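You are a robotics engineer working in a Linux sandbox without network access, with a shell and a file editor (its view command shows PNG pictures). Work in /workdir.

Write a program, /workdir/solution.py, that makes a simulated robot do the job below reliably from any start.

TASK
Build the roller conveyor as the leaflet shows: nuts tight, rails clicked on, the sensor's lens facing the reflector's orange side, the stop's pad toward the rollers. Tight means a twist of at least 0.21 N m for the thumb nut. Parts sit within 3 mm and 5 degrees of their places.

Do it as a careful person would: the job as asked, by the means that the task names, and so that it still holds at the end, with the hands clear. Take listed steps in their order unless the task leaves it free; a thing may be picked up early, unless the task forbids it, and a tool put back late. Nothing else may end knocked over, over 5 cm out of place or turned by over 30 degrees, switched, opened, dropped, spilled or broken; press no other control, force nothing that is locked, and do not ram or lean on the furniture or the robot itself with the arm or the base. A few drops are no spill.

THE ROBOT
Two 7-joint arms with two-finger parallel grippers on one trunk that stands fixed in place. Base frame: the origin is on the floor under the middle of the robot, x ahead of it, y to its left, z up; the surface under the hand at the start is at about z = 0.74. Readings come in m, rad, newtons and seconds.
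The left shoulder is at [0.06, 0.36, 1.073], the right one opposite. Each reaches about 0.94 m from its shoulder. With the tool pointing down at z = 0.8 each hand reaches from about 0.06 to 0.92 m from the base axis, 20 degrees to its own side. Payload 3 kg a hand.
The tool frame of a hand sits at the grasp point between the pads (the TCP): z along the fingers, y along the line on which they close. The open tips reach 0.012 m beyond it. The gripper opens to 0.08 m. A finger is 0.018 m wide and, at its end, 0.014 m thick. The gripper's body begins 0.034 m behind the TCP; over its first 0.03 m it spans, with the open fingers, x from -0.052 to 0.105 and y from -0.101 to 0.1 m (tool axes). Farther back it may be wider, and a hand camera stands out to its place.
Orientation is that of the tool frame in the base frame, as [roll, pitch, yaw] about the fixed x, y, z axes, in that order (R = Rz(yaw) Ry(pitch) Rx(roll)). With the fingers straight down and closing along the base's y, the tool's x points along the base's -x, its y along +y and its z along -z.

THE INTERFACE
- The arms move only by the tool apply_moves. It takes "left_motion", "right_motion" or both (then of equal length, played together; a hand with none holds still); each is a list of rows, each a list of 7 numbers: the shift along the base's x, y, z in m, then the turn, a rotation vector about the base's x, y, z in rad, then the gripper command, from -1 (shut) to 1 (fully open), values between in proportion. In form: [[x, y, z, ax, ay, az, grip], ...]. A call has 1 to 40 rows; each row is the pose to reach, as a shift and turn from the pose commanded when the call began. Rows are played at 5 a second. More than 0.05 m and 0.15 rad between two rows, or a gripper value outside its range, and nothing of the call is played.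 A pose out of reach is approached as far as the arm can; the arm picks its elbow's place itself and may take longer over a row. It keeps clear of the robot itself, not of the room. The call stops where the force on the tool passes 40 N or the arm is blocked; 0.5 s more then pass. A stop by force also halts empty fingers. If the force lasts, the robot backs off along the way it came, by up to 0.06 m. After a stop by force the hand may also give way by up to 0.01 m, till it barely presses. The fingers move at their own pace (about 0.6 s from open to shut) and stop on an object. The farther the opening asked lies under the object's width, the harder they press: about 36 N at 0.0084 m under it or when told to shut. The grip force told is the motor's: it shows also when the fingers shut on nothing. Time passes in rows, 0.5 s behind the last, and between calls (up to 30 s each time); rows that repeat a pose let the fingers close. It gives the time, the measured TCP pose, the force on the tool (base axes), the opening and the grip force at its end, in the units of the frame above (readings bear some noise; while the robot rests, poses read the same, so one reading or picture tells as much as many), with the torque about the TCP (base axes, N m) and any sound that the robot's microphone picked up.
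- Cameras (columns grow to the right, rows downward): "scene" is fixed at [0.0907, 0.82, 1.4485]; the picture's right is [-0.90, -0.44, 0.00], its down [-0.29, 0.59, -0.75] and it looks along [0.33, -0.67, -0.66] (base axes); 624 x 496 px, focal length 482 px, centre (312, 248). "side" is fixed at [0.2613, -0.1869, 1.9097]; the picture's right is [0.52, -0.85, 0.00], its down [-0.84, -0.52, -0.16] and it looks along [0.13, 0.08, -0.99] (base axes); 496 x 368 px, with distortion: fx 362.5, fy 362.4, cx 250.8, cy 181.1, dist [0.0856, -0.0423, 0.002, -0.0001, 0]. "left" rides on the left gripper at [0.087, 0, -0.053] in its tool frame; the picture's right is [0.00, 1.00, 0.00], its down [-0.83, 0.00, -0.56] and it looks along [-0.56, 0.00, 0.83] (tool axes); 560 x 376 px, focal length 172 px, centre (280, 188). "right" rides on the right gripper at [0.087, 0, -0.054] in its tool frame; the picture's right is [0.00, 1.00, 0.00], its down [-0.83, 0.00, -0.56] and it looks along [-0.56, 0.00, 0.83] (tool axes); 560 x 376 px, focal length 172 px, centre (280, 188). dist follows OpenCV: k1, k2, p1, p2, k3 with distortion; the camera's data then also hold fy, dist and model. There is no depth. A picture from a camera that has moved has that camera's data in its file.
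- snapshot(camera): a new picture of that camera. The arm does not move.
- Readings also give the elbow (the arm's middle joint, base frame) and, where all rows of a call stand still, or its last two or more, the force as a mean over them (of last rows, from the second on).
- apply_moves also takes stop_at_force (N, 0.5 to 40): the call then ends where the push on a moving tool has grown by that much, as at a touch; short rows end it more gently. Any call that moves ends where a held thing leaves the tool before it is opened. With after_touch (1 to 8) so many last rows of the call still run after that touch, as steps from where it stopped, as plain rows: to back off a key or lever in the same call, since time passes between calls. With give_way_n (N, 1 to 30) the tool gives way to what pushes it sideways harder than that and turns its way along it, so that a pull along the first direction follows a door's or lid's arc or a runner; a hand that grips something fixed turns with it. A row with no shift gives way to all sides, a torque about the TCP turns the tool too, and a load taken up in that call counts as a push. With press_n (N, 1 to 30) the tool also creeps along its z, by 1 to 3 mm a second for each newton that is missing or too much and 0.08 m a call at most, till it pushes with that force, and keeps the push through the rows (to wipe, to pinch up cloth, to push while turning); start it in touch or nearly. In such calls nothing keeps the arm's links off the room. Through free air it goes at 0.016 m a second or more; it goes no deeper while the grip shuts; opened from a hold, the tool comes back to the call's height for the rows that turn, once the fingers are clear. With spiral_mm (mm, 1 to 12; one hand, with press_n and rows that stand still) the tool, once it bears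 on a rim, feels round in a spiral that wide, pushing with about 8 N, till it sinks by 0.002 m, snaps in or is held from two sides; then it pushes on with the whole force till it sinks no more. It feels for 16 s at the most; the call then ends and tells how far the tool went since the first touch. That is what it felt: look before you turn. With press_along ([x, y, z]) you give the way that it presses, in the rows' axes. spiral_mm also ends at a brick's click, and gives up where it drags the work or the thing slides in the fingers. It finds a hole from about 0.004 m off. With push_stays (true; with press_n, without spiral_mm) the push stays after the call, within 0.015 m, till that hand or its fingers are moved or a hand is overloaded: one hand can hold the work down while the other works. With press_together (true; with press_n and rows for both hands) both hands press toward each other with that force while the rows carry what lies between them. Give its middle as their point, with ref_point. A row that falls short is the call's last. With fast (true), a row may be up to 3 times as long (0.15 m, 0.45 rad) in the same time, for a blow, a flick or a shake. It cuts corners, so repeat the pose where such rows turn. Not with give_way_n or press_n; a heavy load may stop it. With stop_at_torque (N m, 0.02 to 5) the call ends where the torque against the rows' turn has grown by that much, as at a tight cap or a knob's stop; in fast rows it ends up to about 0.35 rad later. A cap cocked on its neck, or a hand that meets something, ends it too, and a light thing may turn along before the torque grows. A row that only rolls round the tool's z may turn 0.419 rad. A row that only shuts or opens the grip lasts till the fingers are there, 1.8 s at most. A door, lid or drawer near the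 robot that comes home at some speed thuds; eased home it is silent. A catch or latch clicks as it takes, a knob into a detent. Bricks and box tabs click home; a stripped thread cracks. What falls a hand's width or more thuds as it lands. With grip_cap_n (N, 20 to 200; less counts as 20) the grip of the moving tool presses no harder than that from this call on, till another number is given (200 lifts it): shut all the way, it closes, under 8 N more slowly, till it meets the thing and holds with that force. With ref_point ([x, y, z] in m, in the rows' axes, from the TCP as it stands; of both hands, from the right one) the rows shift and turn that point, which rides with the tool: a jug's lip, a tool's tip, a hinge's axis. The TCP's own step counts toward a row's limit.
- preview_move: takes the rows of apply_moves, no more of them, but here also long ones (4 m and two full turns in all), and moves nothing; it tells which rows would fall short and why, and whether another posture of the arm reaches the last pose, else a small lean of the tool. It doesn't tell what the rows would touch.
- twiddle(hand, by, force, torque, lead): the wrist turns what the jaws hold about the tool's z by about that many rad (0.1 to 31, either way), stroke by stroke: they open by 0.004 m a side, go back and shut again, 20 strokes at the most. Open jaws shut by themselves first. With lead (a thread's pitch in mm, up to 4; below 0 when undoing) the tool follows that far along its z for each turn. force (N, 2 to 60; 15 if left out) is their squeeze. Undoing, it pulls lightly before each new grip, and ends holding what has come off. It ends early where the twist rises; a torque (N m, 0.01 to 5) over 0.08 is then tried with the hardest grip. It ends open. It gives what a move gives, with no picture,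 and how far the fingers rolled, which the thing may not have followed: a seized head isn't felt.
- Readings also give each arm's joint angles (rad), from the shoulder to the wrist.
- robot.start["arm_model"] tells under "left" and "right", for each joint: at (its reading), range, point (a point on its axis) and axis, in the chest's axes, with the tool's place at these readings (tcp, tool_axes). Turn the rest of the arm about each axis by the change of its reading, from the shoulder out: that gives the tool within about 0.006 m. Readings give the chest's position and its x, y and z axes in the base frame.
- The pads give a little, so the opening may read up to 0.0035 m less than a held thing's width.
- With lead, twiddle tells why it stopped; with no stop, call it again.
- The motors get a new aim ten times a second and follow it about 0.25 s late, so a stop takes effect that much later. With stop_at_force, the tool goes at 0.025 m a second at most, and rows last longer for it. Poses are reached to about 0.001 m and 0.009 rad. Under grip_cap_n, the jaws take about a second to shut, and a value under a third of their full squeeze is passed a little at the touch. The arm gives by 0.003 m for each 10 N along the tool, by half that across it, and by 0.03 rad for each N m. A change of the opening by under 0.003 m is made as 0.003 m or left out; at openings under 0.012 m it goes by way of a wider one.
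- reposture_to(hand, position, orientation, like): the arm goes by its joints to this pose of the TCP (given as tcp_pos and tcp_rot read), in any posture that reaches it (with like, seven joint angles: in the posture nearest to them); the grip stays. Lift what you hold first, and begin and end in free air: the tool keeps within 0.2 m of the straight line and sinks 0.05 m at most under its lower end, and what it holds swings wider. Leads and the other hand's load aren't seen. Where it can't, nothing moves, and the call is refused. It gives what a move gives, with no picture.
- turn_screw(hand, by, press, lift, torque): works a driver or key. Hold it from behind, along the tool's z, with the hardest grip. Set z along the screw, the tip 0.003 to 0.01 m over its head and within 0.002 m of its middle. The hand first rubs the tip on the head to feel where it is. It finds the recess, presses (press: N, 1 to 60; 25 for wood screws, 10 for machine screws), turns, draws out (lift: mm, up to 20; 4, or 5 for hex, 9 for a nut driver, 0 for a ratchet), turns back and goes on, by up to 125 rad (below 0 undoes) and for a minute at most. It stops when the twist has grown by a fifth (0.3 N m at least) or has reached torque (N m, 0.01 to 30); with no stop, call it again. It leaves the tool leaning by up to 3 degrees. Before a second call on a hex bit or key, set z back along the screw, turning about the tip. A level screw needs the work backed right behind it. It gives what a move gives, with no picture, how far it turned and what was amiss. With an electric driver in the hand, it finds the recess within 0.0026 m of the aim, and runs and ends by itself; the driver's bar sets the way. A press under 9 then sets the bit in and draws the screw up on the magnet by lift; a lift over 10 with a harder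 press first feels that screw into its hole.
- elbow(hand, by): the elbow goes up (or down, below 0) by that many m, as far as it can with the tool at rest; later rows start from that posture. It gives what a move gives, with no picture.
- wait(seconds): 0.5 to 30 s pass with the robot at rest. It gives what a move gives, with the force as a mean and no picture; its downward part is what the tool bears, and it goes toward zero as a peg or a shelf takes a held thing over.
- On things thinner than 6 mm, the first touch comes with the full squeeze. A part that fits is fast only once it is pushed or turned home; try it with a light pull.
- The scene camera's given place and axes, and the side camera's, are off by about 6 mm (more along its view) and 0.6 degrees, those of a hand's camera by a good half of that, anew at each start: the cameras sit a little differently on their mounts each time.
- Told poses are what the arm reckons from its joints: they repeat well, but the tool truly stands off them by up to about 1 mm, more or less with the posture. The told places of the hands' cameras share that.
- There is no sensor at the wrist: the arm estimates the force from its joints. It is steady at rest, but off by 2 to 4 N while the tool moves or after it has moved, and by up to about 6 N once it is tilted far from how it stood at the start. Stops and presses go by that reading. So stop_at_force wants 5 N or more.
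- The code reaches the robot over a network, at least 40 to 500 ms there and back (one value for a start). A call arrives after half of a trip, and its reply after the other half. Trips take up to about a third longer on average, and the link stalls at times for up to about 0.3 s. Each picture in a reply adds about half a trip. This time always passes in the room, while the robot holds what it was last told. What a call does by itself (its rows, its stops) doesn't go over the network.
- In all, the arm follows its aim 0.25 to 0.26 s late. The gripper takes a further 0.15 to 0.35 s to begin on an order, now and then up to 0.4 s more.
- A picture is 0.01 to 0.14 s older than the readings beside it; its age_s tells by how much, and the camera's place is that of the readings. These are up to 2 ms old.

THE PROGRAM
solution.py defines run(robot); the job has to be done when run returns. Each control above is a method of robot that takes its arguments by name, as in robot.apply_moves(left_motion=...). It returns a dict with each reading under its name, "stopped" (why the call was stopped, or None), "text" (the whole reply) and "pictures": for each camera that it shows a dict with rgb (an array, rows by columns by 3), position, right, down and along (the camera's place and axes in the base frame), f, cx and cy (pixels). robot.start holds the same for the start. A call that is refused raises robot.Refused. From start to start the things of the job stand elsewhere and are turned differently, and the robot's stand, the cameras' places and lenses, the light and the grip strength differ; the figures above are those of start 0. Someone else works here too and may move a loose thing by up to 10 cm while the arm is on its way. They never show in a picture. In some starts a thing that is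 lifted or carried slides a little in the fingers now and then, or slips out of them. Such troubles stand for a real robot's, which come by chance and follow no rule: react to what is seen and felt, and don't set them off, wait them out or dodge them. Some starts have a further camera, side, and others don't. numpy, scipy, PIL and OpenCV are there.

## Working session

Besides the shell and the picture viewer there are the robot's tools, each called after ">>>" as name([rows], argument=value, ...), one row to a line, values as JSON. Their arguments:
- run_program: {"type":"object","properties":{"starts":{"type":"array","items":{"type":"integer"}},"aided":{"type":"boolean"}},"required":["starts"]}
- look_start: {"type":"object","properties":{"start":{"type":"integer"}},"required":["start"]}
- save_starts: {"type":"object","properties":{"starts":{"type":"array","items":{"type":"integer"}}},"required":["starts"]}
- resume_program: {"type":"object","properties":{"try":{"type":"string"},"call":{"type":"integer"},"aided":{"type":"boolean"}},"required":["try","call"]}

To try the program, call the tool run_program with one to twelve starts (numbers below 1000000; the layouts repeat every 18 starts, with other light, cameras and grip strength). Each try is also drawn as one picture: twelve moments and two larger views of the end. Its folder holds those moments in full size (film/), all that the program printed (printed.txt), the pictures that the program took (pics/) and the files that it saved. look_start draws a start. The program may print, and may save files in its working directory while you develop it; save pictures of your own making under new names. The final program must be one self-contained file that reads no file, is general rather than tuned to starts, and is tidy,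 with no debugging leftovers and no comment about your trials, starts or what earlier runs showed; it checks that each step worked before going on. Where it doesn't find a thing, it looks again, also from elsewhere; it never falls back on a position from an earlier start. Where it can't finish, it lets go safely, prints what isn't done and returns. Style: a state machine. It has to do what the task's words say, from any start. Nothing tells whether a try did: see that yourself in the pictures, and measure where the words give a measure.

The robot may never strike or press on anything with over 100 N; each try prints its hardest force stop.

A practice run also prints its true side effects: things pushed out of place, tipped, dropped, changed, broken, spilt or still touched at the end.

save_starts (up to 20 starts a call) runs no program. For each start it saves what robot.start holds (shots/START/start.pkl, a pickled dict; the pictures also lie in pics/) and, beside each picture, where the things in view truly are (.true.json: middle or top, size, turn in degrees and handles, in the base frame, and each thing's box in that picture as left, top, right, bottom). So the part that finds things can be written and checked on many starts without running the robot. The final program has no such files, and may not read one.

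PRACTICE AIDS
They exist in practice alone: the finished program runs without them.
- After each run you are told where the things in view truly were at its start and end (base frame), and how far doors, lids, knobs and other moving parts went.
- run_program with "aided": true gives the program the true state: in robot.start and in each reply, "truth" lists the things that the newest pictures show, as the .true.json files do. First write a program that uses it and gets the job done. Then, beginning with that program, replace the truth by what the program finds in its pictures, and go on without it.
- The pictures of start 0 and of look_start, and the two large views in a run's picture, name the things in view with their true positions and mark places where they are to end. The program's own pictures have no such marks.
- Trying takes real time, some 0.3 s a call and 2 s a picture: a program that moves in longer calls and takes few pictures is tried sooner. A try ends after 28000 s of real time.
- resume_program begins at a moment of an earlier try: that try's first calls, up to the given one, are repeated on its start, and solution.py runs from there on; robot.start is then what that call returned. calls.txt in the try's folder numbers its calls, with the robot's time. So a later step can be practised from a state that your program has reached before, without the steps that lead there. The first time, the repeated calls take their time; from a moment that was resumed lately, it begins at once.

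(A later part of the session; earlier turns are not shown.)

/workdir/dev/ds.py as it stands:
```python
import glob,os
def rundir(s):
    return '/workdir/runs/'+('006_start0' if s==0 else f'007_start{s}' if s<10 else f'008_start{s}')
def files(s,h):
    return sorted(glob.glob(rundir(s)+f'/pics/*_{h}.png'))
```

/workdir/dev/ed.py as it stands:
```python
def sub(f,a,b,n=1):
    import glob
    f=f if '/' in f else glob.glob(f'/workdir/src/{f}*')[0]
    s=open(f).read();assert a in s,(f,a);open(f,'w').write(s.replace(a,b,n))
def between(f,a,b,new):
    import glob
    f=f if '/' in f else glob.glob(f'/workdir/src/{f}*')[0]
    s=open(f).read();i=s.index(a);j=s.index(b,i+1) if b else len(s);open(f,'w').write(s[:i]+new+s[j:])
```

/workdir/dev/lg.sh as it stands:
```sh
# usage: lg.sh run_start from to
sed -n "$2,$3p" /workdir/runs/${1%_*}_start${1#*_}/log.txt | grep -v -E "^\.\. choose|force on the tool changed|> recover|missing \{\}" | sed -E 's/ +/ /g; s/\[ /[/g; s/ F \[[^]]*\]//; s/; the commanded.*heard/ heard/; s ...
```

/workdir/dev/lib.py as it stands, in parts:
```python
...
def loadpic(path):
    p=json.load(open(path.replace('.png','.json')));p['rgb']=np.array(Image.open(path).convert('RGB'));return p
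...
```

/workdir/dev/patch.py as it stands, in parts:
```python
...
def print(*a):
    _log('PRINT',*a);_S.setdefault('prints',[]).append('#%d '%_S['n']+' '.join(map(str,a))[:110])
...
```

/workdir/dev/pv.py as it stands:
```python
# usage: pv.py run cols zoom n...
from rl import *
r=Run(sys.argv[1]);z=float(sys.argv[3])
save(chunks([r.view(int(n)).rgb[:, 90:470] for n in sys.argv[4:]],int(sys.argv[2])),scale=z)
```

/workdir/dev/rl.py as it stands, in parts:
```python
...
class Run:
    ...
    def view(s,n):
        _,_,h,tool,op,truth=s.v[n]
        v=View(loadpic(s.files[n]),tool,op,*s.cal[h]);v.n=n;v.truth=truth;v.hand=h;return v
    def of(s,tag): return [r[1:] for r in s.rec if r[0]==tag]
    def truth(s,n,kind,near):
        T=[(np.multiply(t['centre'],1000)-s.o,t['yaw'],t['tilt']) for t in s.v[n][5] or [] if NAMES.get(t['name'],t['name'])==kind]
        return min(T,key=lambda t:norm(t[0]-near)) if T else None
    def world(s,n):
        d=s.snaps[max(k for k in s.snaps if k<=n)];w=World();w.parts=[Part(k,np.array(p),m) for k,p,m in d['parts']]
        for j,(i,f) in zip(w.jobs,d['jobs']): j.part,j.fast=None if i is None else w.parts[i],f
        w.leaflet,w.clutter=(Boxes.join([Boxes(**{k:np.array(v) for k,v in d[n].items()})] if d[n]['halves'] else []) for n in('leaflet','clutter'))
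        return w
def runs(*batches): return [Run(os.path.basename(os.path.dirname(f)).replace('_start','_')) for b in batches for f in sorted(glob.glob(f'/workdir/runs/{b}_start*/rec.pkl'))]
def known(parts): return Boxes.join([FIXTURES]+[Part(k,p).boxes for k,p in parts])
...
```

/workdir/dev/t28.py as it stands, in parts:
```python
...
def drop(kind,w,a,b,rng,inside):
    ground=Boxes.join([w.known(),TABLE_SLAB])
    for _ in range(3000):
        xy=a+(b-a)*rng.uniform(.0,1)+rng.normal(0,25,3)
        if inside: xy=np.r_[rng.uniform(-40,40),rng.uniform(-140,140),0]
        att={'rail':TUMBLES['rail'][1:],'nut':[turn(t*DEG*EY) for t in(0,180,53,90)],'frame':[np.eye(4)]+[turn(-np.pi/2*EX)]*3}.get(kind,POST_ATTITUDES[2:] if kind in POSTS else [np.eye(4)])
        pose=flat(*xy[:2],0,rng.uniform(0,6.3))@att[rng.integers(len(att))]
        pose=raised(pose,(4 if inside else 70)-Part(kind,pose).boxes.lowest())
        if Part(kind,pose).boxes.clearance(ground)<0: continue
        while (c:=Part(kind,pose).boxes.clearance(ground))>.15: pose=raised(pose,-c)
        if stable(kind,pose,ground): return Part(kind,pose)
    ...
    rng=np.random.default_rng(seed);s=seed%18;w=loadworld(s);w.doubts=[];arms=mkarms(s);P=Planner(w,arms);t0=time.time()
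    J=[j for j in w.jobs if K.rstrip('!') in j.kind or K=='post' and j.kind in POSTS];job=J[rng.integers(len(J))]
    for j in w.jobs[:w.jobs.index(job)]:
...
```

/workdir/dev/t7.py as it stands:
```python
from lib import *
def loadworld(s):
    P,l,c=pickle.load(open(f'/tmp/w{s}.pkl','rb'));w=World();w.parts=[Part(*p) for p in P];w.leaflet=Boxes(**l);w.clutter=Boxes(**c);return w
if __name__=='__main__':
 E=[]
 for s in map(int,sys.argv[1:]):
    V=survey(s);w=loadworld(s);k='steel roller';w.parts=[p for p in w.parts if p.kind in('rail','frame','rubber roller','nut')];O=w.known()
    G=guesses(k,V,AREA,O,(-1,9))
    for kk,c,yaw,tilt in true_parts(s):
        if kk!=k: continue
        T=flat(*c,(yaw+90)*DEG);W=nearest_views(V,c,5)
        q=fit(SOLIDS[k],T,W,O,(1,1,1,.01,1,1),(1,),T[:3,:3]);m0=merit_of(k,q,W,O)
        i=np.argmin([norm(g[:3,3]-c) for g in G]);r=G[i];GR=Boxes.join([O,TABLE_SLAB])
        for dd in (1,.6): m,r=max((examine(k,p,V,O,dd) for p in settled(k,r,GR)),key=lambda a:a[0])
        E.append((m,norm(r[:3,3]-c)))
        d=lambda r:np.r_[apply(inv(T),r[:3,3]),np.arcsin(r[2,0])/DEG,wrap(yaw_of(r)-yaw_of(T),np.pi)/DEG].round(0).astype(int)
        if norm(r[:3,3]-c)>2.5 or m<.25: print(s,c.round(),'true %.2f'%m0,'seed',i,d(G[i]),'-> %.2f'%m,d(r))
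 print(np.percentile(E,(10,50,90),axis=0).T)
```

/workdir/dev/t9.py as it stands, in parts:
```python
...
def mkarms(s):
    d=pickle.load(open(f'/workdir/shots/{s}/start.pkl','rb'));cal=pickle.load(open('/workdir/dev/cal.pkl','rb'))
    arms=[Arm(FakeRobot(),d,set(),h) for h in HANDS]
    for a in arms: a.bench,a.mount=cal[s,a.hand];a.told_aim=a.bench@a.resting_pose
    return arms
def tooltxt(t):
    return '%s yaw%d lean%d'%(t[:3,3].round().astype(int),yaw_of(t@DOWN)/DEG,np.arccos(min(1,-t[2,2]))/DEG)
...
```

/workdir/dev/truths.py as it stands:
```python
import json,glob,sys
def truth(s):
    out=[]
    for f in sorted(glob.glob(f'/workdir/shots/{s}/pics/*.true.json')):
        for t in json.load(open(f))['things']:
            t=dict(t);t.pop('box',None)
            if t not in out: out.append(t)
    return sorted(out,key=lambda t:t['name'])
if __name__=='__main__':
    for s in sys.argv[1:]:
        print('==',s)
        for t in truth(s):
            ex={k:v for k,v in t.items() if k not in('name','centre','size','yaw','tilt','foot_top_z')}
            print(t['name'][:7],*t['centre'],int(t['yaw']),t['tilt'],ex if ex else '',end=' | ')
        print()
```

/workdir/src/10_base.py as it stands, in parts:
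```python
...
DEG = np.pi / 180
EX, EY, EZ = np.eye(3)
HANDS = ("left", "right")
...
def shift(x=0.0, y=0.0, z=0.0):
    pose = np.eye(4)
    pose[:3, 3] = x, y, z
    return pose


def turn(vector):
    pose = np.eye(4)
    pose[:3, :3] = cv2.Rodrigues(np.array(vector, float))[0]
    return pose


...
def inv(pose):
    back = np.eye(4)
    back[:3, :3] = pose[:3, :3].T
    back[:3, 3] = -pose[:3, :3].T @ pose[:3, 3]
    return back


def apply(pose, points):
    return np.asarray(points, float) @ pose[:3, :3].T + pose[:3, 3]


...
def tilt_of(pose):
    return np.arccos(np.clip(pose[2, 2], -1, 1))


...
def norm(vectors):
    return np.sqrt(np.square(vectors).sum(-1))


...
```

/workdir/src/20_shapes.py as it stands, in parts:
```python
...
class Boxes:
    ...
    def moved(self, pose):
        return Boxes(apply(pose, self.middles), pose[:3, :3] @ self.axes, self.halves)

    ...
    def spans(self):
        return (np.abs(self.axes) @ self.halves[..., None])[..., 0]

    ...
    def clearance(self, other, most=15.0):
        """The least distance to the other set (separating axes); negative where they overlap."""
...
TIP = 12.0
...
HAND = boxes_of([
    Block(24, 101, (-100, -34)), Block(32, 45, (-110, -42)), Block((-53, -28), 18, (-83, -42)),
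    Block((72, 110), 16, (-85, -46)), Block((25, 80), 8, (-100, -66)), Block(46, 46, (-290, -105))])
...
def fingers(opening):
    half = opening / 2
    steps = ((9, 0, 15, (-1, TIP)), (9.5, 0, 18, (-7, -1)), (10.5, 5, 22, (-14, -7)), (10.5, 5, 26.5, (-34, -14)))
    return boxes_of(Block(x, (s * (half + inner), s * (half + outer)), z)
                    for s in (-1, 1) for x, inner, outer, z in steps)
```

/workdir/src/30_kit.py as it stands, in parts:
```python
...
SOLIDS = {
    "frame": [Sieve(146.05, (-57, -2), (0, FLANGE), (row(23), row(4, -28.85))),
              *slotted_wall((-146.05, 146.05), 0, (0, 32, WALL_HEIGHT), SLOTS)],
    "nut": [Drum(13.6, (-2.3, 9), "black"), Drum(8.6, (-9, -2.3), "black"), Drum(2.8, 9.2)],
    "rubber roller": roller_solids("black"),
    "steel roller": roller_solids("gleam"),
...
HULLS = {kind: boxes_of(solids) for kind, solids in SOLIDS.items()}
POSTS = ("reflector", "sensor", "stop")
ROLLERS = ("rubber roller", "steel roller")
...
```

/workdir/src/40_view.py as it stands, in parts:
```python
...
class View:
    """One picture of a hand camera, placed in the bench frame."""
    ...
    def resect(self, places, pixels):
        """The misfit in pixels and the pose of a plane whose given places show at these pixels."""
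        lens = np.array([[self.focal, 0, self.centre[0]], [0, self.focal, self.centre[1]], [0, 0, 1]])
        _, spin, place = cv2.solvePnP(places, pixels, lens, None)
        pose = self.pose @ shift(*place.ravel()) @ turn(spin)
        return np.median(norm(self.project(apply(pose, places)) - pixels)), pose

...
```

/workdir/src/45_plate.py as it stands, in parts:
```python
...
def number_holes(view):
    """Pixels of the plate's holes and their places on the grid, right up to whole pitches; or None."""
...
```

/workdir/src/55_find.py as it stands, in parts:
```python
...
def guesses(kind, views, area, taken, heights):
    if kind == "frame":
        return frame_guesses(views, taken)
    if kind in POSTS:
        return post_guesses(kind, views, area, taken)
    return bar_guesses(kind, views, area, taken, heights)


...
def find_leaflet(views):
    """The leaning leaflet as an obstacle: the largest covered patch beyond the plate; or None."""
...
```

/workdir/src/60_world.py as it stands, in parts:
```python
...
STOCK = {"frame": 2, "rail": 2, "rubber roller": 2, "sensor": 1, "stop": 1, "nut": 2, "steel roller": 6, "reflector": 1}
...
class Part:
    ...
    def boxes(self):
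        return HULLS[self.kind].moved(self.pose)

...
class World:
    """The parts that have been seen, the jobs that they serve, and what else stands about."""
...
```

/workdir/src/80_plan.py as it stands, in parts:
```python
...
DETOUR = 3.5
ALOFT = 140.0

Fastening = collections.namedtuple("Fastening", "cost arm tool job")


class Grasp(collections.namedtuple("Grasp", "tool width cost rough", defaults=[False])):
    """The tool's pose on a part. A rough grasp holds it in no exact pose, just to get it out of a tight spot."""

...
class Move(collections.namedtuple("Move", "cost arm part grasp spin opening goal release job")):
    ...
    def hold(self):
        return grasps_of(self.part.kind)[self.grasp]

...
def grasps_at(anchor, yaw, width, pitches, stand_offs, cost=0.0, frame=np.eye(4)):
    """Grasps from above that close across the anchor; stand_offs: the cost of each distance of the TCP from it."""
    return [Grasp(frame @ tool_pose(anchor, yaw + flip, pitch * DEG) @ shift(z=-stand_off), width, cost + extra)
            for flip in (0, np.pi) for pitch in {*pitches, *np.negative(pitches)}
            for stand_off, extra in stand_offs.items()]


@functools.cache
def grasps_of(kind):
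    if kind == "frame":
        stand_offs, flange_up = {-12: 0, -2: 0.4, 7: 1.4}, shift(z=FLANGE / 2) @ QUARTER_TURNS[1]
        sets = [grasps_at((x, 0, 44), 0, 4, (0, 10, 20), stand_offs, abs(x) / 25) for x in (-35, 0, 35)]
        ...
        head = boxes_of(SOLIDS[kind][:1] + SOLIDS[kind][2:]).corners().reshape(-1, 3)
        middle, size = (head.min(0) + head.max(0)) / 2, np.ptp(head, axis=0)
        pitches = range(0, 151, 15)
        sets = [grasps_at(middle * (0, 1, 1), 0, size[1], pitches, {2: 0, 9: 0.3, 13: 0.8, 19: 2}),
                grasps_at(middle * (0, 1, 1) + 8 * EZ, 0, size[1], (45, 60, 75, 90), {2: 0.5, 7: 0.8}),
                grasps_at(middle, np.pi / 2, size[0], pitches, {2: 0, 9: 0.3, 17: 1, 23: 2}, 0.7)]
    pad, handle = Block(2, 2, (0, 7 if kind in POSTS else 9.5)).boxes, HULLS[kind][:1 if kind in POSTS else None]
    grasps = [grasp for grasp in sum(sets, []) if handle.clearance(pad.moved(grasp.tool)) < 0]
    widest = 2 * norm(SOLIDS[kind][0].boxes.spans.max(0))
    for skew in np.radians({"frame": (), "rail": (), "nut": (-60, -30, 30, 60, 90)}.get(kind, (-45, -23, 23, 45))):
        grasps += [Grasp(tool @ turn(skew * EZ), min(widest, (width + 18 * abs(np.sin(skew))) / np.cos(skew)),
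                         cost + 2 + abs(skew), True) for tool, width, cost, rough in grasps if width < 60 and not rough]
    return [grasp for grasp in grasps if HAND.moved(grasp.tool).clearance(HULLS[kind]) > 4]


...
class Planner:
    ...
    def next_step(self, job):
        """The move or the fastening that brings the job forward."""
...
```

```bash
cd /workdir/dev && sh lg.sh 022_24 1 600 | tail -34 | uniq -c | cut -c5-170 | head -40; echo; sh lg.sh 022_28 1 600 | tail -28 | uniq -c | cut -c5-170
```

```text
  1 == #401 t1073 far rail fasten right [45. 0. 76.] y90.0 t0.0 0.0
  1  feel #404 left 17.6 err [-0.2 -0.1 17.6 -0.1 -0.1 0.1] w0.0
  1 == #406 t1083 near rail | rail fit right [42.9 -517.4 3.9] y5.6 t4.3 26 -> [-45. -0. 62.5] y90.0 t0.0 24 cost 1.1 0s
  1  sight rail [408, 410] m0.54 [43.4 -517.5 -5. ] y5.4 t4.1 d [0.5 0.5 -0.9 0.2 -0.2 -0.2] terr[-1.6 -517.5 -59.3] yaw-90.0 tilt0
  1  feel #412 left -0.2 err [-0.2 0.2 -0.2 0.2 0.1 -0. ] w26.2
  1  grip w11.1 g 28.0
  1  align #415 held d [-0.1 -0. 0.9 0. -0.5 0.1] drift [0.2 0.1 0.5 0. 0.1 0.1] prior terr[-90. 0. 30.4] yaw-90.0 tilt0 post terr[-90.2 0.1 29.1] 
  1  feel #417 left 3.2 err [0.4 -0.6 3.2 0.3 -0. -0.1] w11.1
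  1  sight rail [420] m0.63 [-44.5 1.1 53.3] y89.8 t0.4 d [0.5 1.1 -1.2 0.4 0.1 -0.2] terr[-89.5 1.1 -1. ] yaw-90.0 tilt0
  1 == #420 t1113 near rail fasten right [-45. 0. 76.] y90.0 t0.0 0.1
  1  feel #423 left 17.9 err [0.7 -0.1 17.9 0. -0.1 0.1] w0.0
  1 == #424 t1124 reflector | reflector fit left [55.7 -207.8 56.3] y148.3 t1.0 27 -> [59.9 172. 69. ] y-90.0 t0.0 25 cost 1.4 0s
  1 PRINT approach: the left arm falls short
  1  preview left hand would fall short: row 1, 2, 3, 4 (row 1: joint 1 at its end (1 is at the shoulder); short by 0.058 m and 0.105 rad; another posture of the arm 
  1  preview left hand would fall short: row 1, 2, 3, 4, 5 (row 1: joint 1 at its end (1 is at the shoulder); short by 0.03 m and 0.681 rad; another posture of the ar
  1  preview left hand would fall short: row 1, 2, 3, 4 (row 1: joint 1 at its end (1 is at the shoulder); short by 0.058 m and 0.105 rad; another posture of the arm 
  1  preview left hand would fall short: row 1, 2, 3, 4, 5, 6, 7 (row 1: joint 1 at its end (1 is at the shoulder); short by 0.014 m and 0.628 rad; another posture of
  1  preview left hand would fall short: row 1, 2, 3, 4 (row 1: joint 1 at its end (1 is at the shoulder); short by 0.059 m and 0.349 rad; another posture of the arm 
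  1 == #436 t1140 reflector | reflector fit left [55.3 -207.5 56.3] y148.4 t15.7 27 -> [59.9 171.5 69. ] y-90.0 t15.0 25 cost 1.4 0s
  1 PRINT approach: the left arm falls short
  1 == #440 t1146 reflector | reflector fit left [55.3 -207.5 56.3] y148.4 t15.7 27 -> [59.9 171.5 69. ] y-90.0 t15.0 25 cost 1.4 0s
  1 PRINT approach: the left arm falls short
  1 == #444 t1150 reflector | reflector fit left [55.3 -207.5 56.3] y148.4 t15.7 27 -> [59.9 171.5 69. ] y-90.0 t15.0 25 cost 1.4 0s
  1 PRINT approach: the left arm falls short
  1 == #448 t1155 reflector | reflector fit left [55.3 -207.5 56.3] y148.4 t15.7 27 -> [59.9 171.5 69. ] y-90.0 t15.0 25 cost 1.4 0s
  1 PRINT approach: the left arm falls short
  1 == #452 t1159 reflector | reflector fit left [55.3 -207.5 56.3] y148.4 t15.7 27 -> [59.9 171.5 69. ] y-90.0 t15.0 25 cost 1.4 0s
  1 PRINT approach: the left arm falls short
  1 == #456 t1163 reflector | reflector fit left [55.3 -207.5 56.3] y148.4 t15.7 27 -> [59.9 171.5 69. ] y-90.0 t15.0 25 cost 1.4 0s
  1 PRINT approach: the left arm falls short
  1 == #460 t1167 reflector | reflector fit left [55.3 -207.5 56.3] y148.4 t15.7 27 -> [59.9 171.5 69. ] y-90.0 t15.0 25 cost 1.4 0s
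  1 PRINT approach: the left arm falls short
  1  > retire #463
  1 PRINT Not done: reflector, sensor, stop

  1  grip w33.5 g 33.1
  1  align #375 held d [0.9 1.5 -0.3 -0.3 0.4 0.1] drift [-1.3 -0.3 1.3 -0.1 -0.1 -0.2] prior terr[-0.7 1.2 -0.3] yaw-91.0 tilt0 post terr[1.3 0.2 -1.3] 
  1  feel #377 left 2.9 err [1.1 -0.1 2.9 0. -0.3 0.1] w33.5
  1  sight reflector [380] m0.54 [60.3 171.1 0.5] y179.5 t0.1 d [0.3 -0.9 0.5 0. 0. -0.5] terr[0.3 -0.9 0.2] yaw-91.0 tilt0
  1 == #381 t956 sensor | sensor fit left [-94.3 -205.8 56.4] y-106.1 t0.2 45 -> [-57.2 172. 69. ] y-90.0 t0.0 43 cost 0.8 0s
  1  sight sensor [383, 385] m0.38 [-97.4 -205.4 -13. ] y-15.5 t0.2 d [-0.2 -0.4 -0.4 0. -0. 0.6] terr[0.2 -0.1 -0.3] yaw-105.0 tilt0
  1  feel #387 left -0.4 err [-0.1 -0.1 -0.4 0. 0.1 0.1] w45.0
  1  grip w30.6 g 32.6
  1  align #390 held d [0.7 0.7 -0.1 0.1 0.3 0.1] drift [0.3 0.4 0.1 -0. 0. -0. ] prior terr[-0.1 -0.2 -0.1] yaw-90.0 tilt0 post terr[0.4 -0.1 -0.1] 
  1  feel #392 left 3.8 err [0. 0.1 3.8 -0.1 -0. -0.1] w30.6
  1  sight sensor [395] m0.37 [-59.7 171.5 -0.4] y-0.3 t0.0 d [0.3 -0.5 -0.4 0. 0. -0.3] terr[0.9 -0.6 -0.7] yaw-90.0 tilt0
  2 PRINT choose: no way found for the stop
  1  > search #395
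  1  sight stop [397, 399, 401] m0.54 [-126.9 10.8 3.3] y107.9 t90.0 d [2.4 -8.5 1. 0.8 -1.6 -1.8] terr[0.8 -0.2 -0.2] yaw-2.0 tilt90
  1 PRINT choose: no way found for the stop
  1  > search #401
  1  sight stop [403, 405, 407] m0.56 [-127.1 10.8 3.6] y107.4 t90.1 d [-0.2 0. 0.3 0.2 0.5 -0. ] terr[0.5 -0.2 0. ] yaw-2.0 tilt90
  1 PRINT choose: no way found for the stop
  1  > search #407
  1  sight stop [409, 411, 413] m0.57 [-127. 10.8 3.3] y107.6 t90.0 d [0.1 -0. -0.3 -0.2 -0.2 -0. ] terr[0.6 -0.2 -0.2] yaw-2.0 tilt90
  5 PRINT choose: no way found for the stop
  1  > retire #413
  1 PRINT Not done: stop
```

```bash
cd /workdir/dev && dmesg 2>/dev/null | tail -3 | cut -c1-200; cat > t36.py <<'E'
from rl import *
import resource
r=Run('022_28');last=None
for n in r.v:
    t=r.truth(n,'stop',np.zeros(3))
    if t and (last is None or norm(t[0]-last)>1.5): print(n,t);last=t[0]
ns,area,heights,parts=r.of('find')[0];V=[r.view(n) for n in ns];w=World();rs=lambda:resource.getrusage(0).ru_maxrss>>10
print(len(V),rs());w.leaflet=find_leaflet(V);print('leaflet',rs())
for k in STOCK: guesses(k,V,area,w.known(),heights);print(k,rs())
E
python3 t36.py; grep -E "^==" ../runs/022_start28/log.txt | head -14 | cut -c1-150; grep -B4 "did not close" ../runs/022_start21/log.txt | head -12 | cut -c1-170
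```

```text
1 (array([-134. ,  -45. ,   22.3]), -26.0, 0)
182 (array([-131. ,  -16. ,    6.3]), 0.0, 90)
205 (array([-130. ,  -24. ,    6.3]), -2.0, 90)
20 152
leaflet 363
frame 438
rail 500
rubber roller 500
sensor 500
stop 500
nut 500
steel roller 644
reflector 644
== #47 t64 far frame | rubber roller ASIDE right [  87.7 -170.6   16.9] y-9.2 t0.3 34 -> [ 165.  -265.     4.3] y90.0 t0.0 32 cost 0.5 1s
== #61 t90 far frame | steel roller ASIDE left [ 98.1 -80.   16.5] y-42.3 t0.3 34 -> [105.  455.    4.3] y-0.0 t0.0 32 cost 0.9 7s
== #78 t152 far frame | steel roller ASIDE left [ -27.6 -111.5   16.4] y-101.0 t1.0 34 -> [-135.   485.     4.3] y-0.0 t0.0 32 cost 0.6 6s
== #93 t200 far frame | frame fit left [-39.4 336.1  39.6] y-0.0 t1.2 13 -> [45.  0. 51.] y-90.0 t0.0 16 cost 1.9 2s
== #108 t231 near frame | frame fit left [-56.8 303.5  19. ] y4.1 t0.0 18 -> [-45.  -0.  32.] y-90.0 t0.0 16 cost 0.3 2s
== #123 t262 far nut | nut fit left [-17.9 480.6   4.1] y-30.2 t1.9 41 -> [88.9  0.  26.4] y-0.0 t0.0 39 cost 0.1 1s
== #138 t293 far nut fasten left [88.9  0.  25.8] y0.0 t0.0 0.0
== #154 t413 near nut | nut fit left [-189.3   84.4    7.9] y14.9 t7.9 41 -> [-87.6   0.   30.3] y0.0 t8.0 39 cost 0.8 1s
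== #169 t436 near nut | stop ASIDE left [-130.9  -46.1   44.7] y153.7 t0.2 67 -> [-92.9 320.   44.5] y0.0 t0.0 65 cost 0.3 0s
== #186 t468 near nut fasten left [-88.9   0.   25.8] y0.0 t0.0 0.0
== #201 t608 rubber roller in slot 4 | rubber roller fit right [  34.9 -448.9    2.7] y-9.2 t0.0 34 -> [ -0.  -17.5  54.5] y-0.0 t0.0 32 cost 0.8 1s
== #218 t636 rubber roller in slot 2 | rubber roller fit right [ 165.2 -264.5    3.8] y90.0 t0.5 34 -> [  0.  -87.5  56.5] y180.0 t0.0 32 cost 0.6 0s
== #232 t661 steel roller in slot 8 | steel roller fit left [  61.3 -288.5   11.8] y-89.9 t0.4 34 -> [ -0.  122.5  54.5] y-0.0 t0.0 32 cost 0.6 6s
== #250 t700 steel roller in slot 7 | steel roller fit left [105.8 455.2   4.1] y-0.1 t0.1 34 -> [-0.  86.3 56.4] y-0.0 t10.0 32 cost 0.6 5s
.. choose #111
== #111 t257 far frame | steel roller ASIDE right [-134.7 -192.7    9.7] y3.5 t12.6 34 -> [ -60.  -490.     2.3] y0.0 t0.0 32 cost 1.0 5s
   sight steel roller [115, 117] m0.32 [-130.1 -193.6    5.7] y1.7 t11.8 d [ 3.5 -1.1  0.9  0.3  0.8 -1.7] terr[ 6.9 -1.6  0.4] yaw92.0 tilt13
   feel #119 left -0.6 err [ 0.1 -0.3 -0.7  0.   0.2  0. ] F [1.0, 2.3, 2.2] w33.8
PRINT grasp: the fingers did not close on the steel roller
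--
.. choose #169
== #169 t437 far frame | rubber roller ASIDE right [ -77.7 -141.5   17.1] y83.9 t0.4 34 -> [ -45.  -490.     4.3] y0.0 t0.0 32 cost 1.0 1s
   sight rubber roller [173, 175] m0.44 [ -78.1 -141.9    9.4] y84.7 t0.5 d [-0.4 -0.5 -0.7 -0.9  0.1  0.8] terr[-0.1  0.1 -0.9] yaw-6.0 tilt161
   feel #177 left 0.0 err [ 0.  -0.1  0.   0.1  0.  -0.2] F [-2.5, 0.3, 2.6] w33.8
PRINT grasp: the fingers did not close on the rubber roller
--
```

```bash
cd /workdir/dev && sh lg.sh 022_28 1 400 | grep -A12 "== #169" | cut -c1-150;  grep -h "grip w" ../runs/022_start21/log.txt; sed -n '176,182p' ../runs/022_start21/calls.txt; for r in ../runs/02[02]*; do grep -A4 "rubber roller fit\|rubber roller ASIDE" $r/log.txt | grep -o "grip w.*" | tr '\n' ' '; echo; done 2>/dev/null; python3 pv.py 022_21 3 1 175 182 184 2>&1 | tail -1; python3 -c "
from rl import *
print([n for n in Run('022_21').v if 170<n<190],[n for n in Run('022_28').v if 168<n<190])"
```

```text
== #169 t436 near nut | stop ASIDE left [-130.9 -46.1 44.7] y153.7 t0.2 67 -> [-92.9 320. 44.5] y0.0 t0.0 65 cost 0.3 0s
 sight stop [172, 174] m0.44 [-131.7 -45.6 -12.8] y153.9 t0.3 d [-0.6 0.3 -0.4 -0. 0.1 0.2] terr[-0.2 0.7 -0.1] yaw-26.0 tilt0
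 feel #176 left 0.2 err [0.3 -0.2 0.2 -0.1 -0.1 -0.1] w67.0
 grip w53.6 g 32.8
 #178 STOP stopped in row 10 (left hand): the held thing left the tool heard None [-124.6 21.5 78.5] y-167.9 t0.0
PRINT carry: the left arm was stopped: stopped in row 10 (left hand): the held thing left the tool
 feel #179 left 0.4 err [-0.1 0. -0.4 -0. 0.1 -0. ] w0.0
 > search #179
 sight reflector [182, 184, 186] m0.47 [-128.9 170.7 -12.6] y16.5 t0.7 d [0.2 -0. -0. -0.1 -0.1 -0.3] terr[0.4 0.3 0.1] yaw107.0 tilt0
 sight stop [182, 184, 186] m0.01 [-122.1 21.4 15.5] y-172.0 t0.6 d [2.9 -0. -5.8 0.4 -0.4 -4.1] terr[5.7 36.8 44.1] yaw0.0 tilt90
 found stop m0.57 [-129.2 19.3 2.3] y108.1 t89.1 terr[0.6 0.4 -0.7] yaw0.0 tilt90
== #186 t468 near nut fasten left [-88.9 0. 25.8] y0.0 t0.0 0.0
 feel #188 left 0.4 err [0.3 -0. 0.4 0. 0.1 0.1] w34.9
   grip w18.7 g 37.0
   grip w18.7 g 36.7
176 459.2 s apply_moves
177 461.5 s apply_moves
178 463.4 s apply_moves
179 465.1 s apply_moves
180 467.6 s apply_moves
181 471.2 s apply_moves
182 471.8 s snapshot
grip w73.8 g 33.3 grip w18.5 g 33.0 grip w73.8 g 33.1 
grip w18.4 g 39.3 grip w18.7 g 38.6 
grip w18.5 g 44.1 grip w18.5 g 43.9 grip w18.5 g 43.3 
grip w18.6 g 36.1 grip w18.9 g 35.9 grip w18.6 g 35.2 
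grip w18.9 g 30.0 grip w18.9 g 29.6 grip w18.9 g 30.0 grip w18.9 g 30.2 

grip w18.9 g 27.7 grip w18.9 g 28.0 grip w18.9 g 27.7 
grip w18.7 g 32.2 grip w19.0 g 32.0 grip w19.0 g 32.0 grip w18.7 g 32.3 
grip w18.3 g 40.4 grip w18.7 g 41.3 
grip w73.7 g 36.9 grip w18.7 g 36.3 grip w73.7 g 36.8 
grip w18.7 g 32.6 grip w18.7 g 33.1 grip w18.7 g 33.4 

[173, 175, 182, 184, 186] [172, 174, 182, 184, 186]
```

View /workdir/v/a.png

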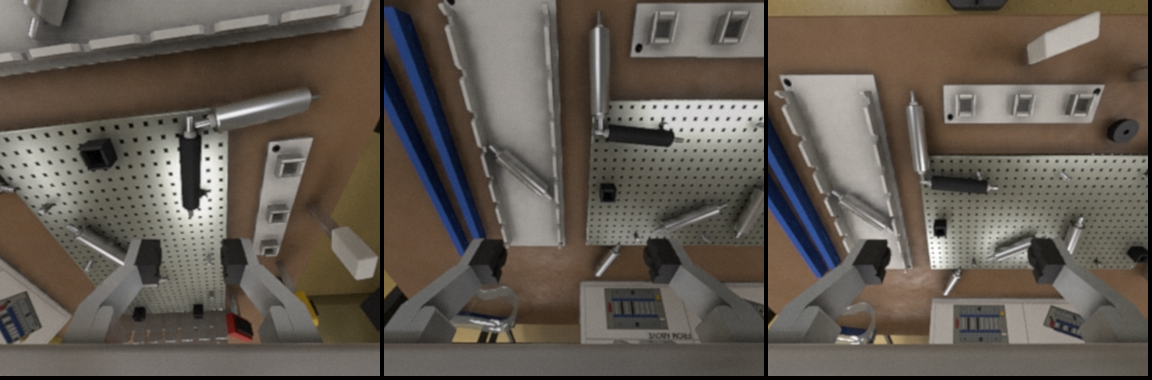

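```bash
cd /workdir && cat > solution.py <<'E'
def run(robot):
    s=robot.start
    print(s['right_grip_width'],s['right_tcp_pos'],s['left_joint angles'],s['right_joint angles'])
    for g in (-1,-1,-0.15,-1):
        r=robot.apply_moves(right_motion=[[0,0,0,0,0,0,g]]);print(g,r['clock'],r['right_grip_width'],r['right_finger_force'],r['stopped'],r['right_ft_force'])
E
```

```text
(no output)
```

>>> resume_program(try="022_start21", call=177)

```text
start 21: the program ran to its end; ended at 467 s after 4 calls; force stops 0; side effects: none; picture: runs/023_start21/film.png
truly, at the start (base frame, m): side frame middle [0.702, 0.332, 0.766], turned -176.0 degrees; side frame middle [0.702, 0.483, 0.766], turned -154.0 degrees; steel roller middle [0.563, -0.122, 0.758], turned 92.0 degrees; steel roller middle [0.746, 0.026, 0.763], turned -149.0 degrees; steel roller middle [0.675, -0.218, 0.756], turned 133.0 degrees; steel roller middle [0.493, -0.343, 0.75], turned -172.0 degrees; rubber roller middle [0.622, -0.072, 0.763], turned -6.0 degrees; steel roller middle [0.73, 0.115, 0.763], turned 92.0 degrees; rubber roller middle [0.528, -0.464, 0.75], turned -164.0 degrees; steel roller middle [0.858, -0.088, 0.752], turned -110.0 degrees; light sensor middle [0.493, 0.124, 0.782], turned 109.0 degrees; reflector middle [0.48, 0.001, 0.782], turned -71.0 degrees; end stop middle [0.566, 0.224, 0.775], turned 38.0 degrees; thumb nut middle [0.554, 0.126, 0.749], turned -179.0 degrees; guide rail middle [0.66, -0.315, 0.749], turned 0.0 degrees; thumb nut middle [0.492, 0.178, 0.749], turned 30.0 degrees
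truly, at the end (base frame, m): side frame middle [0.702, 0.332, 0.766], turned -176.0 degrees; side frame middle [0.702, 0.483, 0.766], turned -154.0 degrees; steel roller middle [0.563, -0.122, 0.758], turned 92.0 degrees; steel roller middle [0.746, 0.026, 0.763], turned -149.0 degrees; steel roller middle [0.675, -0.218, 0.756], turned 133.0 degrees; steel roller middle [0.493, -0.343, 0.75], turned -172.0 degrees; rubber roller middle [0.622, -0.072, 0.763], turned -6.0 degrees; steel roller middle [0.73, 0.115, 0.763], turned 92.0 degrees; rubber roller middle [0.528, -0.464, 0.75], turned -164.0 degrees; steel roller middle [0.858, -0.088, 0.752], turned -110.0 degrees; light sensor middle [0.493, 0.124, 0.782], turned 109.0 degrees; reflector middle [0.48, 0.001, 0.782], turned -71.0 degrees; end stop middle [0.566, 0.224, 0.775], turned 38.0 degrees; thumb nut middle [0.554, 0.126, 0.749], turned -179.0 degrees; guide rail middle [0.66, -0.315, 0.749], turned 0.0 degrees; thumb nut middle [0.492, 0.178, 0.749], turned 30.0 degrees
0.0338 [0.622, -0.0712, 0.8137] [-0.25, -0.721, -0.204, 2.775, -0.15, 1.08, -0.326] [0.307, 0.63, 0.173, 1.885, -0.18, 0.648, -0.887]
-1 463.0 0.0 28.7 None [-2.4, 0.4, 2.7]
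-1 464.2 0.0 28.3 None [-2.4, 0.4, 2.6]
-0.15 465.7 0.0338 0.0 None [-2.4, 0.4, 2.7]
-1 467.2 0.0 28.9 None [-2.5, 0.4, 2.7]
```

```bash
cd /workdir/dev && cat > t37.py <<'E'
from rl import *
for r in runs('018','019','020','022'):
    print(r.name,*[(str(r.cal[h][0][:3,3]-r.o)+str(r.cal[h][1][:3,3].round(1))) for h in HANDS])
r=Run('022_21')
for n in r.v:
    if n<52 and r.v[n][2]=='right':
        v=View(loadpic(r.files[n]),r.v[n][3],80,shift(*r.o),np.eye(4));h=number_holes(v)
        if h: 
            e,p=v.resect(h[1],h[0]);print(n,v.eye,v.tool[:3,2],len(h[0]),'%.2f'%e,p[2,3].round(1),(tilt_of(p)/DEG).round(1))
        else: print(n,v.eye,v.tool[:3,2])
E
python3 t37.py
```

```text
018_0 [0.12 1.35 0.  ][-1.9  3.3  4.5] [ 0.51 -0.43  0.88][ 0.6  1.3 11.4]
018_1 [-1.53  0.04 -0.95][ 2.3 -2.5  1.2] [ 0.61 -0.12  0.67][ 1.   0.9 -4.5]
018_3 [ 0.46 -0.65 -0.78][-5.3  3.3  0.8] [ 0.06 -0.22  2.13][-1.1  0.9 -6.2]
018_7 [ 1.49 -1.11  1.62][-1.1  2.9  1.1] [-0.9   0.    0.89][ 0.9  0.5 -0.9]
019_0 [-0.25  1.03  0.19][-1.6  3.6  4.3] [ 0.45 -0.73  0.45][ 0.9  0.8 11.6]
019_2 [-1.01  0.43 -0.09][-6.7  0.5  0.9] [0.69 0.66 0.37][ 0.9  0.5 -0. ]
019_4 [ 0.15  0.07 -0.77][ 2.5  2.5 -2.1] [-0.55  0.89  0.06][ 0.9 -1.9  6. ]
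019_6 [ 0.16 -0.5  -0.98][-1.7  0.4 -1.1] [-0.92  0.27  1.11][ 1.7 -1.  -1.6]
020_18 [-0.27 -0.46 -0.47][ 1.1 -0.5  0.3] [ 0.49  0.99 -0.32][-3.  -0.3 -6.4]
020_20 [-0.34  0.16 -0.26][ 1.3 -1.1  3.9] [0.69 0.32 0.1 ][ 4.9 -0.9 -1.4]
020_22 [-0.74  0.47 -3.36][ 0.2 -1.1  1. ] [0.21 0.49 1.99][-4.2  3.4  0.1]
020_23 [-0.24 -1.17 -0.48][ 1.4 -1.9 -1.4] [-0.4   1.12  1.49][ 0.   1.5 -2.9]
022_19 [ 0.49 -0.1   0.87][-0.7  0.9  4. ] [-1.05  0.37  0.52][ 1.6 -1.8 -4.4]
022_21 [ 0.6   0.34 -0.25][-6.6 -3.6  0.5] [-0.75  0.86 44.77][ -0.4  26.7 -31.7]
022_24 [ 0.36 -0.78 -0.57][-2.6  4.4 -4.4] [-0.05 -0.16  0.22][-0.8  3.9  5.6]
022_25 [-0.17 -0.24  0.47][ 4.5 -0.3 -2.7] [1.12 1.37 1.14][-2.8  1.   0.8]
022_26 [0.4  0.72 0.66][-0.1  1.6 -2.3] [-0.86 -1.49  1.43][ 1.8  3.9 -1.9]
022_27 [ 0.06  0.21 -0.58][-0.7  1.4 -2.4] [-0.72  0.75  0.71][-1.7 -3.2 -6.6]
022_28 [ 0.31 -0.46  0.36][ 3.5 -3.  -5. ] [-0.15  0.48  0.36][-2.1  3.7 -1.6]
2 [-249.2 -245.5  362.1] [-0.  0. -1.]
27 [-64.8 -51.5 227.2] [-0.  0. -1.] 415 0.12 3.6 0.4
29 [-31.9 -79.5 177.7] [ 0.  0. -1.] 350 0.14 3.3 0.7
31 [ 18.5 -40.2 177.8] [-0.  0. -1.] 365 0.10 3.7 0.4
34 [-92.1  29.3 173.2] [ 0.    0.01 -1.  ] 406 0.11 3.5 0.0
36 [  -1.5 -142.3  282.5] [ 0.14  0.   -0.99] 141 0.12 2.7 0.0
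38 [  18.8 -299.7  281.9] [-0.07 -0.   -1.  ]
40 [  19.  -466.9  282.5] [-0.07 -0.   -1.  ]
42 [-159.3 -469.6  281.9] [-0.5  -0.   -0.87]
44 [-160.1 -294.7  281.4] [-0.5  -0.   -0.87]
46 [-161.2 -119.5  282.2] [-0.5  -0.   -0.87] 113 0.17 5.1 0.5
48 [-178.3 -267.5  220.3] [-0.08  0.   -1.  ] 78 0.10 3.5 0.4
50 [-243.9 -193.   220.2] [-0.08  0.   -1.  ] 75 0.15 3.9 0.3
```

```bash
cd /workdir/dev && python3 - <<'E'
from ed import *
sub('/workdir/dev/t28.py',"        if inside: xy","        if '@' in K: xy=np.r_[rng.choice([-1,1])*rng.uniform(55,150),rng.uniform(-190,190),0]\n        if inside: xy")
sub('/workdir/dev/t28.py',"K.rstrip('!') in j.kind or K=='post'","K.rstrip('!@') in j.kind or 'post' in K")
E
cat t9.py | head -20; (timeout 560 python3 t28.py post@ 0 15 > /tmp/o1 2>&1 & timeout 560 python3 t28.py post@ 15 30 > /tmp/o2 2>&1; wait; cat /tmp/o1 /tmp/o2)
```

```text
from t7 import *
class FakeRobot:
    class Refused(Exception): pass
    def preview_move(self,**k): return {'text':'every row is in reach'}
def mkarms(s):
    d=pickle.load(open(f'/workdir/shots/{s}/start.pkl','rb'));cal=pickle.load(open('/workdir/dev/cal.pkl','rb'))
    arms=[Arm(FakeRobot(),d,set(),h) for h in HANDS]
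    for a in arms: a.bench,a.mount=cal[s,a.hand];a.told_aim=a.bench@a.resting_pose
    return arms
def tooltxt(t):
    return '%s yaw%d lean%d'%(t[:3,3].round().astype(int),yaw_of(t@DOWN)/DEG,np.arccos(min(1,-t[2,2]))/DEG)
if __name__=='__main__':
  V='-v' in sys.argv
  for s in map(int,[a for a in sys.argv[1:] if a!='-v']):
    w=loadworld(s);arms=mkarms(s);P=Planner(w,arms);out=[];t0=time.time()
    for it in range(45):
        job=next((j for j in w.jobs if not j.done),None)
        if not job: break
        if job.kind=='rail' and job.part: job.fast=True;continue
        t=time.time()
0 0s stop [34 20 90] h-36 t90: Lsto8
1 1s sensor [197  50  78] h131 t90: L*sen8 Lsen7
2 1s stop [113  94  26] h-170 t90: L*sto2 L*sto6 Lsto1
3 1s stop [164  76  13] h-104 t90: L*sto3 L*sto6 Rsto1
4 1s stop [-110  -34   29] h141 t90: R*sto9 Rsto0
5 1s stop [111  79  13] h0 t90: L*sto2 L*sto6 Lsto0
6 0s sensor [37 81 82] h-165 t90: Lsen6
7 1s stop [ 162 -237    0] h-63 t90: F R*sto4 Rsto6
8 0s stop [-122  144   13] h152 t90: Lsto8
9 3s sensor [-118  118   11] h-166 t90: L*sto1 L*sen9 L*sen8 Lsen1
10 1s stop [-81 -83  16] h-9 t90: L*sto3 Lsto7
11 1s reflector [ -97 -114   27] h-43 t90: L*ref2 Lref6
12 1s sensor [-95 115  22] h47 t90: L*sen3 Lsen6
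13 1s stop [200  44  13] h-89 t90: L*sto1 Lsto8
14 1s reflector [93 33 19] h168 t90: L*ref3 Lref6
15 1s stop [ 37 128  71] h-118 t90: L*sto8 L*sto7 Lsto0
16 1s sensor [-53 169  26] h85 t90: L*sen9 Lsen7
17 0s stop [ 49 -63  77] h-139 t90: Rsto6
18 0s stop [ -73 -179   26] h-7 t90: Rsto8
19 0s sensor [-188   90    0] h104 t90: Lsen8
20 1s stop [150  60  13] h138 t90: L*sto2 Lsto7
21 1s reflector [199  14  -5] h157 t90: F F F F DEAD
22 3s stop [93 48 16] h177 t90: F F F F DEAD
23 1s reflector [149 -47  -5] h78 t90: F F F F DEAD
24 1s sensor [-51 176  27] h147 t90: L*sen5 Lsen10
25 1s sensor [-57 121  76] h40 t90: R*sen10 Lsen1
26 2s stop [-80  99  29] h-28 t90: F L*sto8 Lsto8
27 1s reflector [ 150 -122    4] h161 t90: F L*ref6 Lref12
28 1s sensor [-83 136  14] h-103 t90: L*sen3 Lsen9
29 0s stop [-97  -2  29] h-106 t90: Lsto10
```

```bash
cd /workdir/dev && python3 - <<'E'
from ed import *
between('80','''    widest = 2 * norm(''','''    return [grasp for grasp in grasps if HAND''','''    stem = [grasp for z in (22, 38) for yaw in (0, np.pi / 2) if kind in POSTS
            for grasp in grasps_at((0, 0, z), yaw, 12, (60, 75, 90, 105), {3: 0.5, 8: 1})]
    widest, square = 2 * norm(SOLIDS[kind][0].boxes.spans.max(0)), [it for it in grasps + stem if it.width < 60]
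    for roll, skew in np.radians(SKEWS.get(kind, np.zeros((0, 2)))):
        angle, twist = np.hypot(roll, skew), turn(skew * EZ) @ turn(roll * EX)
        grasps += [Grasp(tool @ twist, min(widest, (width + 18 * np.sin(angle)) / abs(np.cos(angle))), cost + 2 + angle, True)
                   for tool, width, cost, _ in square]
    grasps += [grasp._replace(rough=True) for grasp in stem]
''')
sub('80','''ALOFT = 140.0
''','''ALOFT = 140.0
# How far the jaws may be off square on a part in a tight spot: about the tool's x and z, in degrees.
SKEWS = {kind: [(0, skew) for skew in (-45, -23, 23, 45)] for kind in ROLLERS} | {
    kind: [(0, -45), (0, -23), (0, 23), (0, 45), (-22, 0), (22, 0), (-20, -35), (-20, 35), (20, -35), (20, 35)]
    for kind in POSTS} | {"rail": [(-20, 0), (20, 0), (0, -30), (0, 30)],
                          "nut": [(0, -60), (0, -30), (0, 30), (0, 60), (0, 90), (-22, 0), (22, 0)]}
''')
E
cat > t38.py <<'E'
from t9 import *
from rl import Run
r=Run(sys.argv[1]);w=r.world(int(sys.argv[2]));arms=mkarms(r.start%18);P=Planner(w,arms)
for it in range(4):
    t=time.time()
    try: st=P.next_step(next(j for j in w.jobs if not j.done))
    except StepFailed as e: print(e,'%.0fs'%(time.time()-t));continue
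    print(st.part.kind,'fit' if st.job else 'ASIDE',st.arm.hand,tooltxt(st.pick),st.opening,st.hold.rough,'->',tooltxt(st.goal@st.hold.tool),'cost %.1f'%st.cost,'%.0fs'%(time.time()-t));break
E
python3 t38.py 022_28 413 & python3 t28.py post@ 21 24 -v; wait
```

```text
21 1s reflector [199  14  -5] h157 t90: F F F F DEAD
no way found for the stop 1s
stop ASIDE left [-131  -27   11] yaw-92 lean19 17 True -> [-87 320   3] yaw0 lean0 cost 3.5 3s
stop | stop ASIDE left [111  47  20] yaw177 lean0 26 -> [-48 320   4] yaw180 lean0 cost 2.4
stop | stop fit right [-72 320   7] yaw180 lean45 67 -> [   0 -178   62] yaw90 lean45 cost 7.1
22 3s stop [93 48 16] h177 t90: F L*sto2 Rsto7
23 2s reflector [149 -47  -5] h78 t90: F F F F DEAD
```

```bash
cd /workdir/dev && python3 - <<'E'
from ed import *
between('80','''    stem = [grasp for z in''','''

@functools.cache
def spins_of''','''    stem = [grasp for z in (18, 35) for yaw in (0, np.pi / 2) if kind in POSTS
            for grasp in grasps_at((0, 0, z), yaw, 12, (60, 75, 90, 105), {3: 0, 8: 0.5})]
    grasps += skewed(kind, stem, [(0, 0)]) + skewed(kind, grasps + stem, SKEWS[kind])
    return [grasp for grasp in grasps if HAND.moved(grasp.tool).clearance(HULLS[kind]) > 4]
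''')
sub('80','''@functools.cache
def grasps_of''','''def skewed(kind, grasps, skews):
    """Rough grasps that stand off square to the given ones, as wide as what then lies between the fingers."""
    corners = HULLS[kind].corners().reshape(-1, 3)
    points = np.mgrid[tuple(map(slice, corners.min(0) + 0.5, corners.max(0), (2, 2, 2)))].reshape(3, -1).T
    points, found = points[HULLS[kind].hold(points)], []
    for grasp, (roll, yaw) in itertools.product(grasps, skews):
        tool = grasp.tool @ turn(yaw * DEG * EZ) @ turn(roll * DEG * EX)
        x, y, z = apply(inv(tool), points).T
        width = 2 + 2 * abs(y[(abs(x) < 11) & (z < TIP + 2)]).max(initial=0)
        found += [Grasp(tool, width, grasp.cost + 2 + np.hypot(roll, yaw) * DEG, True)] * bool(10 < width < 76)
    return found


@functools.cache
def grasps_of''')
between('80','SKEWS = ','''
Fastening =''','''SKEWS = ({kind: [(0, yaw) for yaw in (-55, -40, -20, 20, 40, 55)] for kind in ROLLERS}
         | {kind: [(0, yaw) for yaw in (-62, -45, -23, 23, 45, 62, 90)] + [*itertools.product((-22, 22), (-40, 0, 40))]
            for kind in (*POSTS, "nut")} | {"rail": [(-20, 0), (20, 0), (0, -30), (0, 30)], "frame": []})
''')
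E
python3 - <<'E'
from lib import *
for k in STOCK:
    t=time.time();g=grasps_of(k);print(k,len(g),sum(not x.rough for x in g),'%.1fs'%(time.time()-t),end='; ')
E
echo; (timeout 560 python3 t28.py post@ 20 60 > /tmp/o1 2>&1 & timeout 560 python3 t28.py post@ 60 100 > /tmp/o2 2>&1; wait; cat /tmp/o1 /tmp/o2 | grep -E " F |LOOP|Error"; cat /tmp/o1 /tmp/o2 | wc -l)
```

```text
frame 120 120 0.2s; rail 5104 1000 0.9s; rubber roller 1792 274 0.3s; sensor 5195 302 1.0s; stop 4854 306 0.9s; nut 2156 154 0.3s; steel roller 1792 274 0.3s; reflector 5204 294 0.8s; 
21 2s reflector [199  14  -5] h157 t90: F F F F DEAD
22 3s stop [93 48 16] h177 t90: F L*sto5 Rsto7
23 2s reflector [149 -47  -5] h78 t90: F F F F DEAD
26 2s stop [-80  99  29] h-28 t90: F L*sto4 Lsto8
27 2s reflector [ 150 -122    4] h161 t90: F L*ref5 Lref12
31 3s sensor [  88 -110   22] h-26 t90: F L*sen5 L*sen7 Lsen2
35 6s reflector [-73 -88  10] h-21 t90: F L*ref4 Lref8
47 3s reflector [71 68 19] h-113 t90: F L*ref6 L*ref6 Lref1
50 2s stop [  64 -184   13] h-159 t90: F R*sto4 Rsto6
51 2s sensor [69 49 21] h-95 t90: F L*sen8 Lsen6
57 2s reflector [ 60 -93  19] h172 t90: F F F F DEAD
62 1s sensor [190 -41  -1] h45 t90: F L*sen3 Lsen6
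64 4s sensor [  80 -202   12] h-37 t90: F R*sen3 Lsen11
74 2s reflector [190   4   4] h44 t90: F L*ref4 L*ref6 Lref1
75 3s sensor [108 -59  15] h-117 t90: F L*sen7 L*sen6 Lsen1
80 2s stop [85 -1 34] h-80 t90: F L*sto4 Lsto8
88 2s sensor [-93 -62  14] h-156 t90: F L*sen6 Lsen7
93 2s stop [163 -48  13] h-20 t90: F R*sto10 R*sto7 Rsto0
80
```

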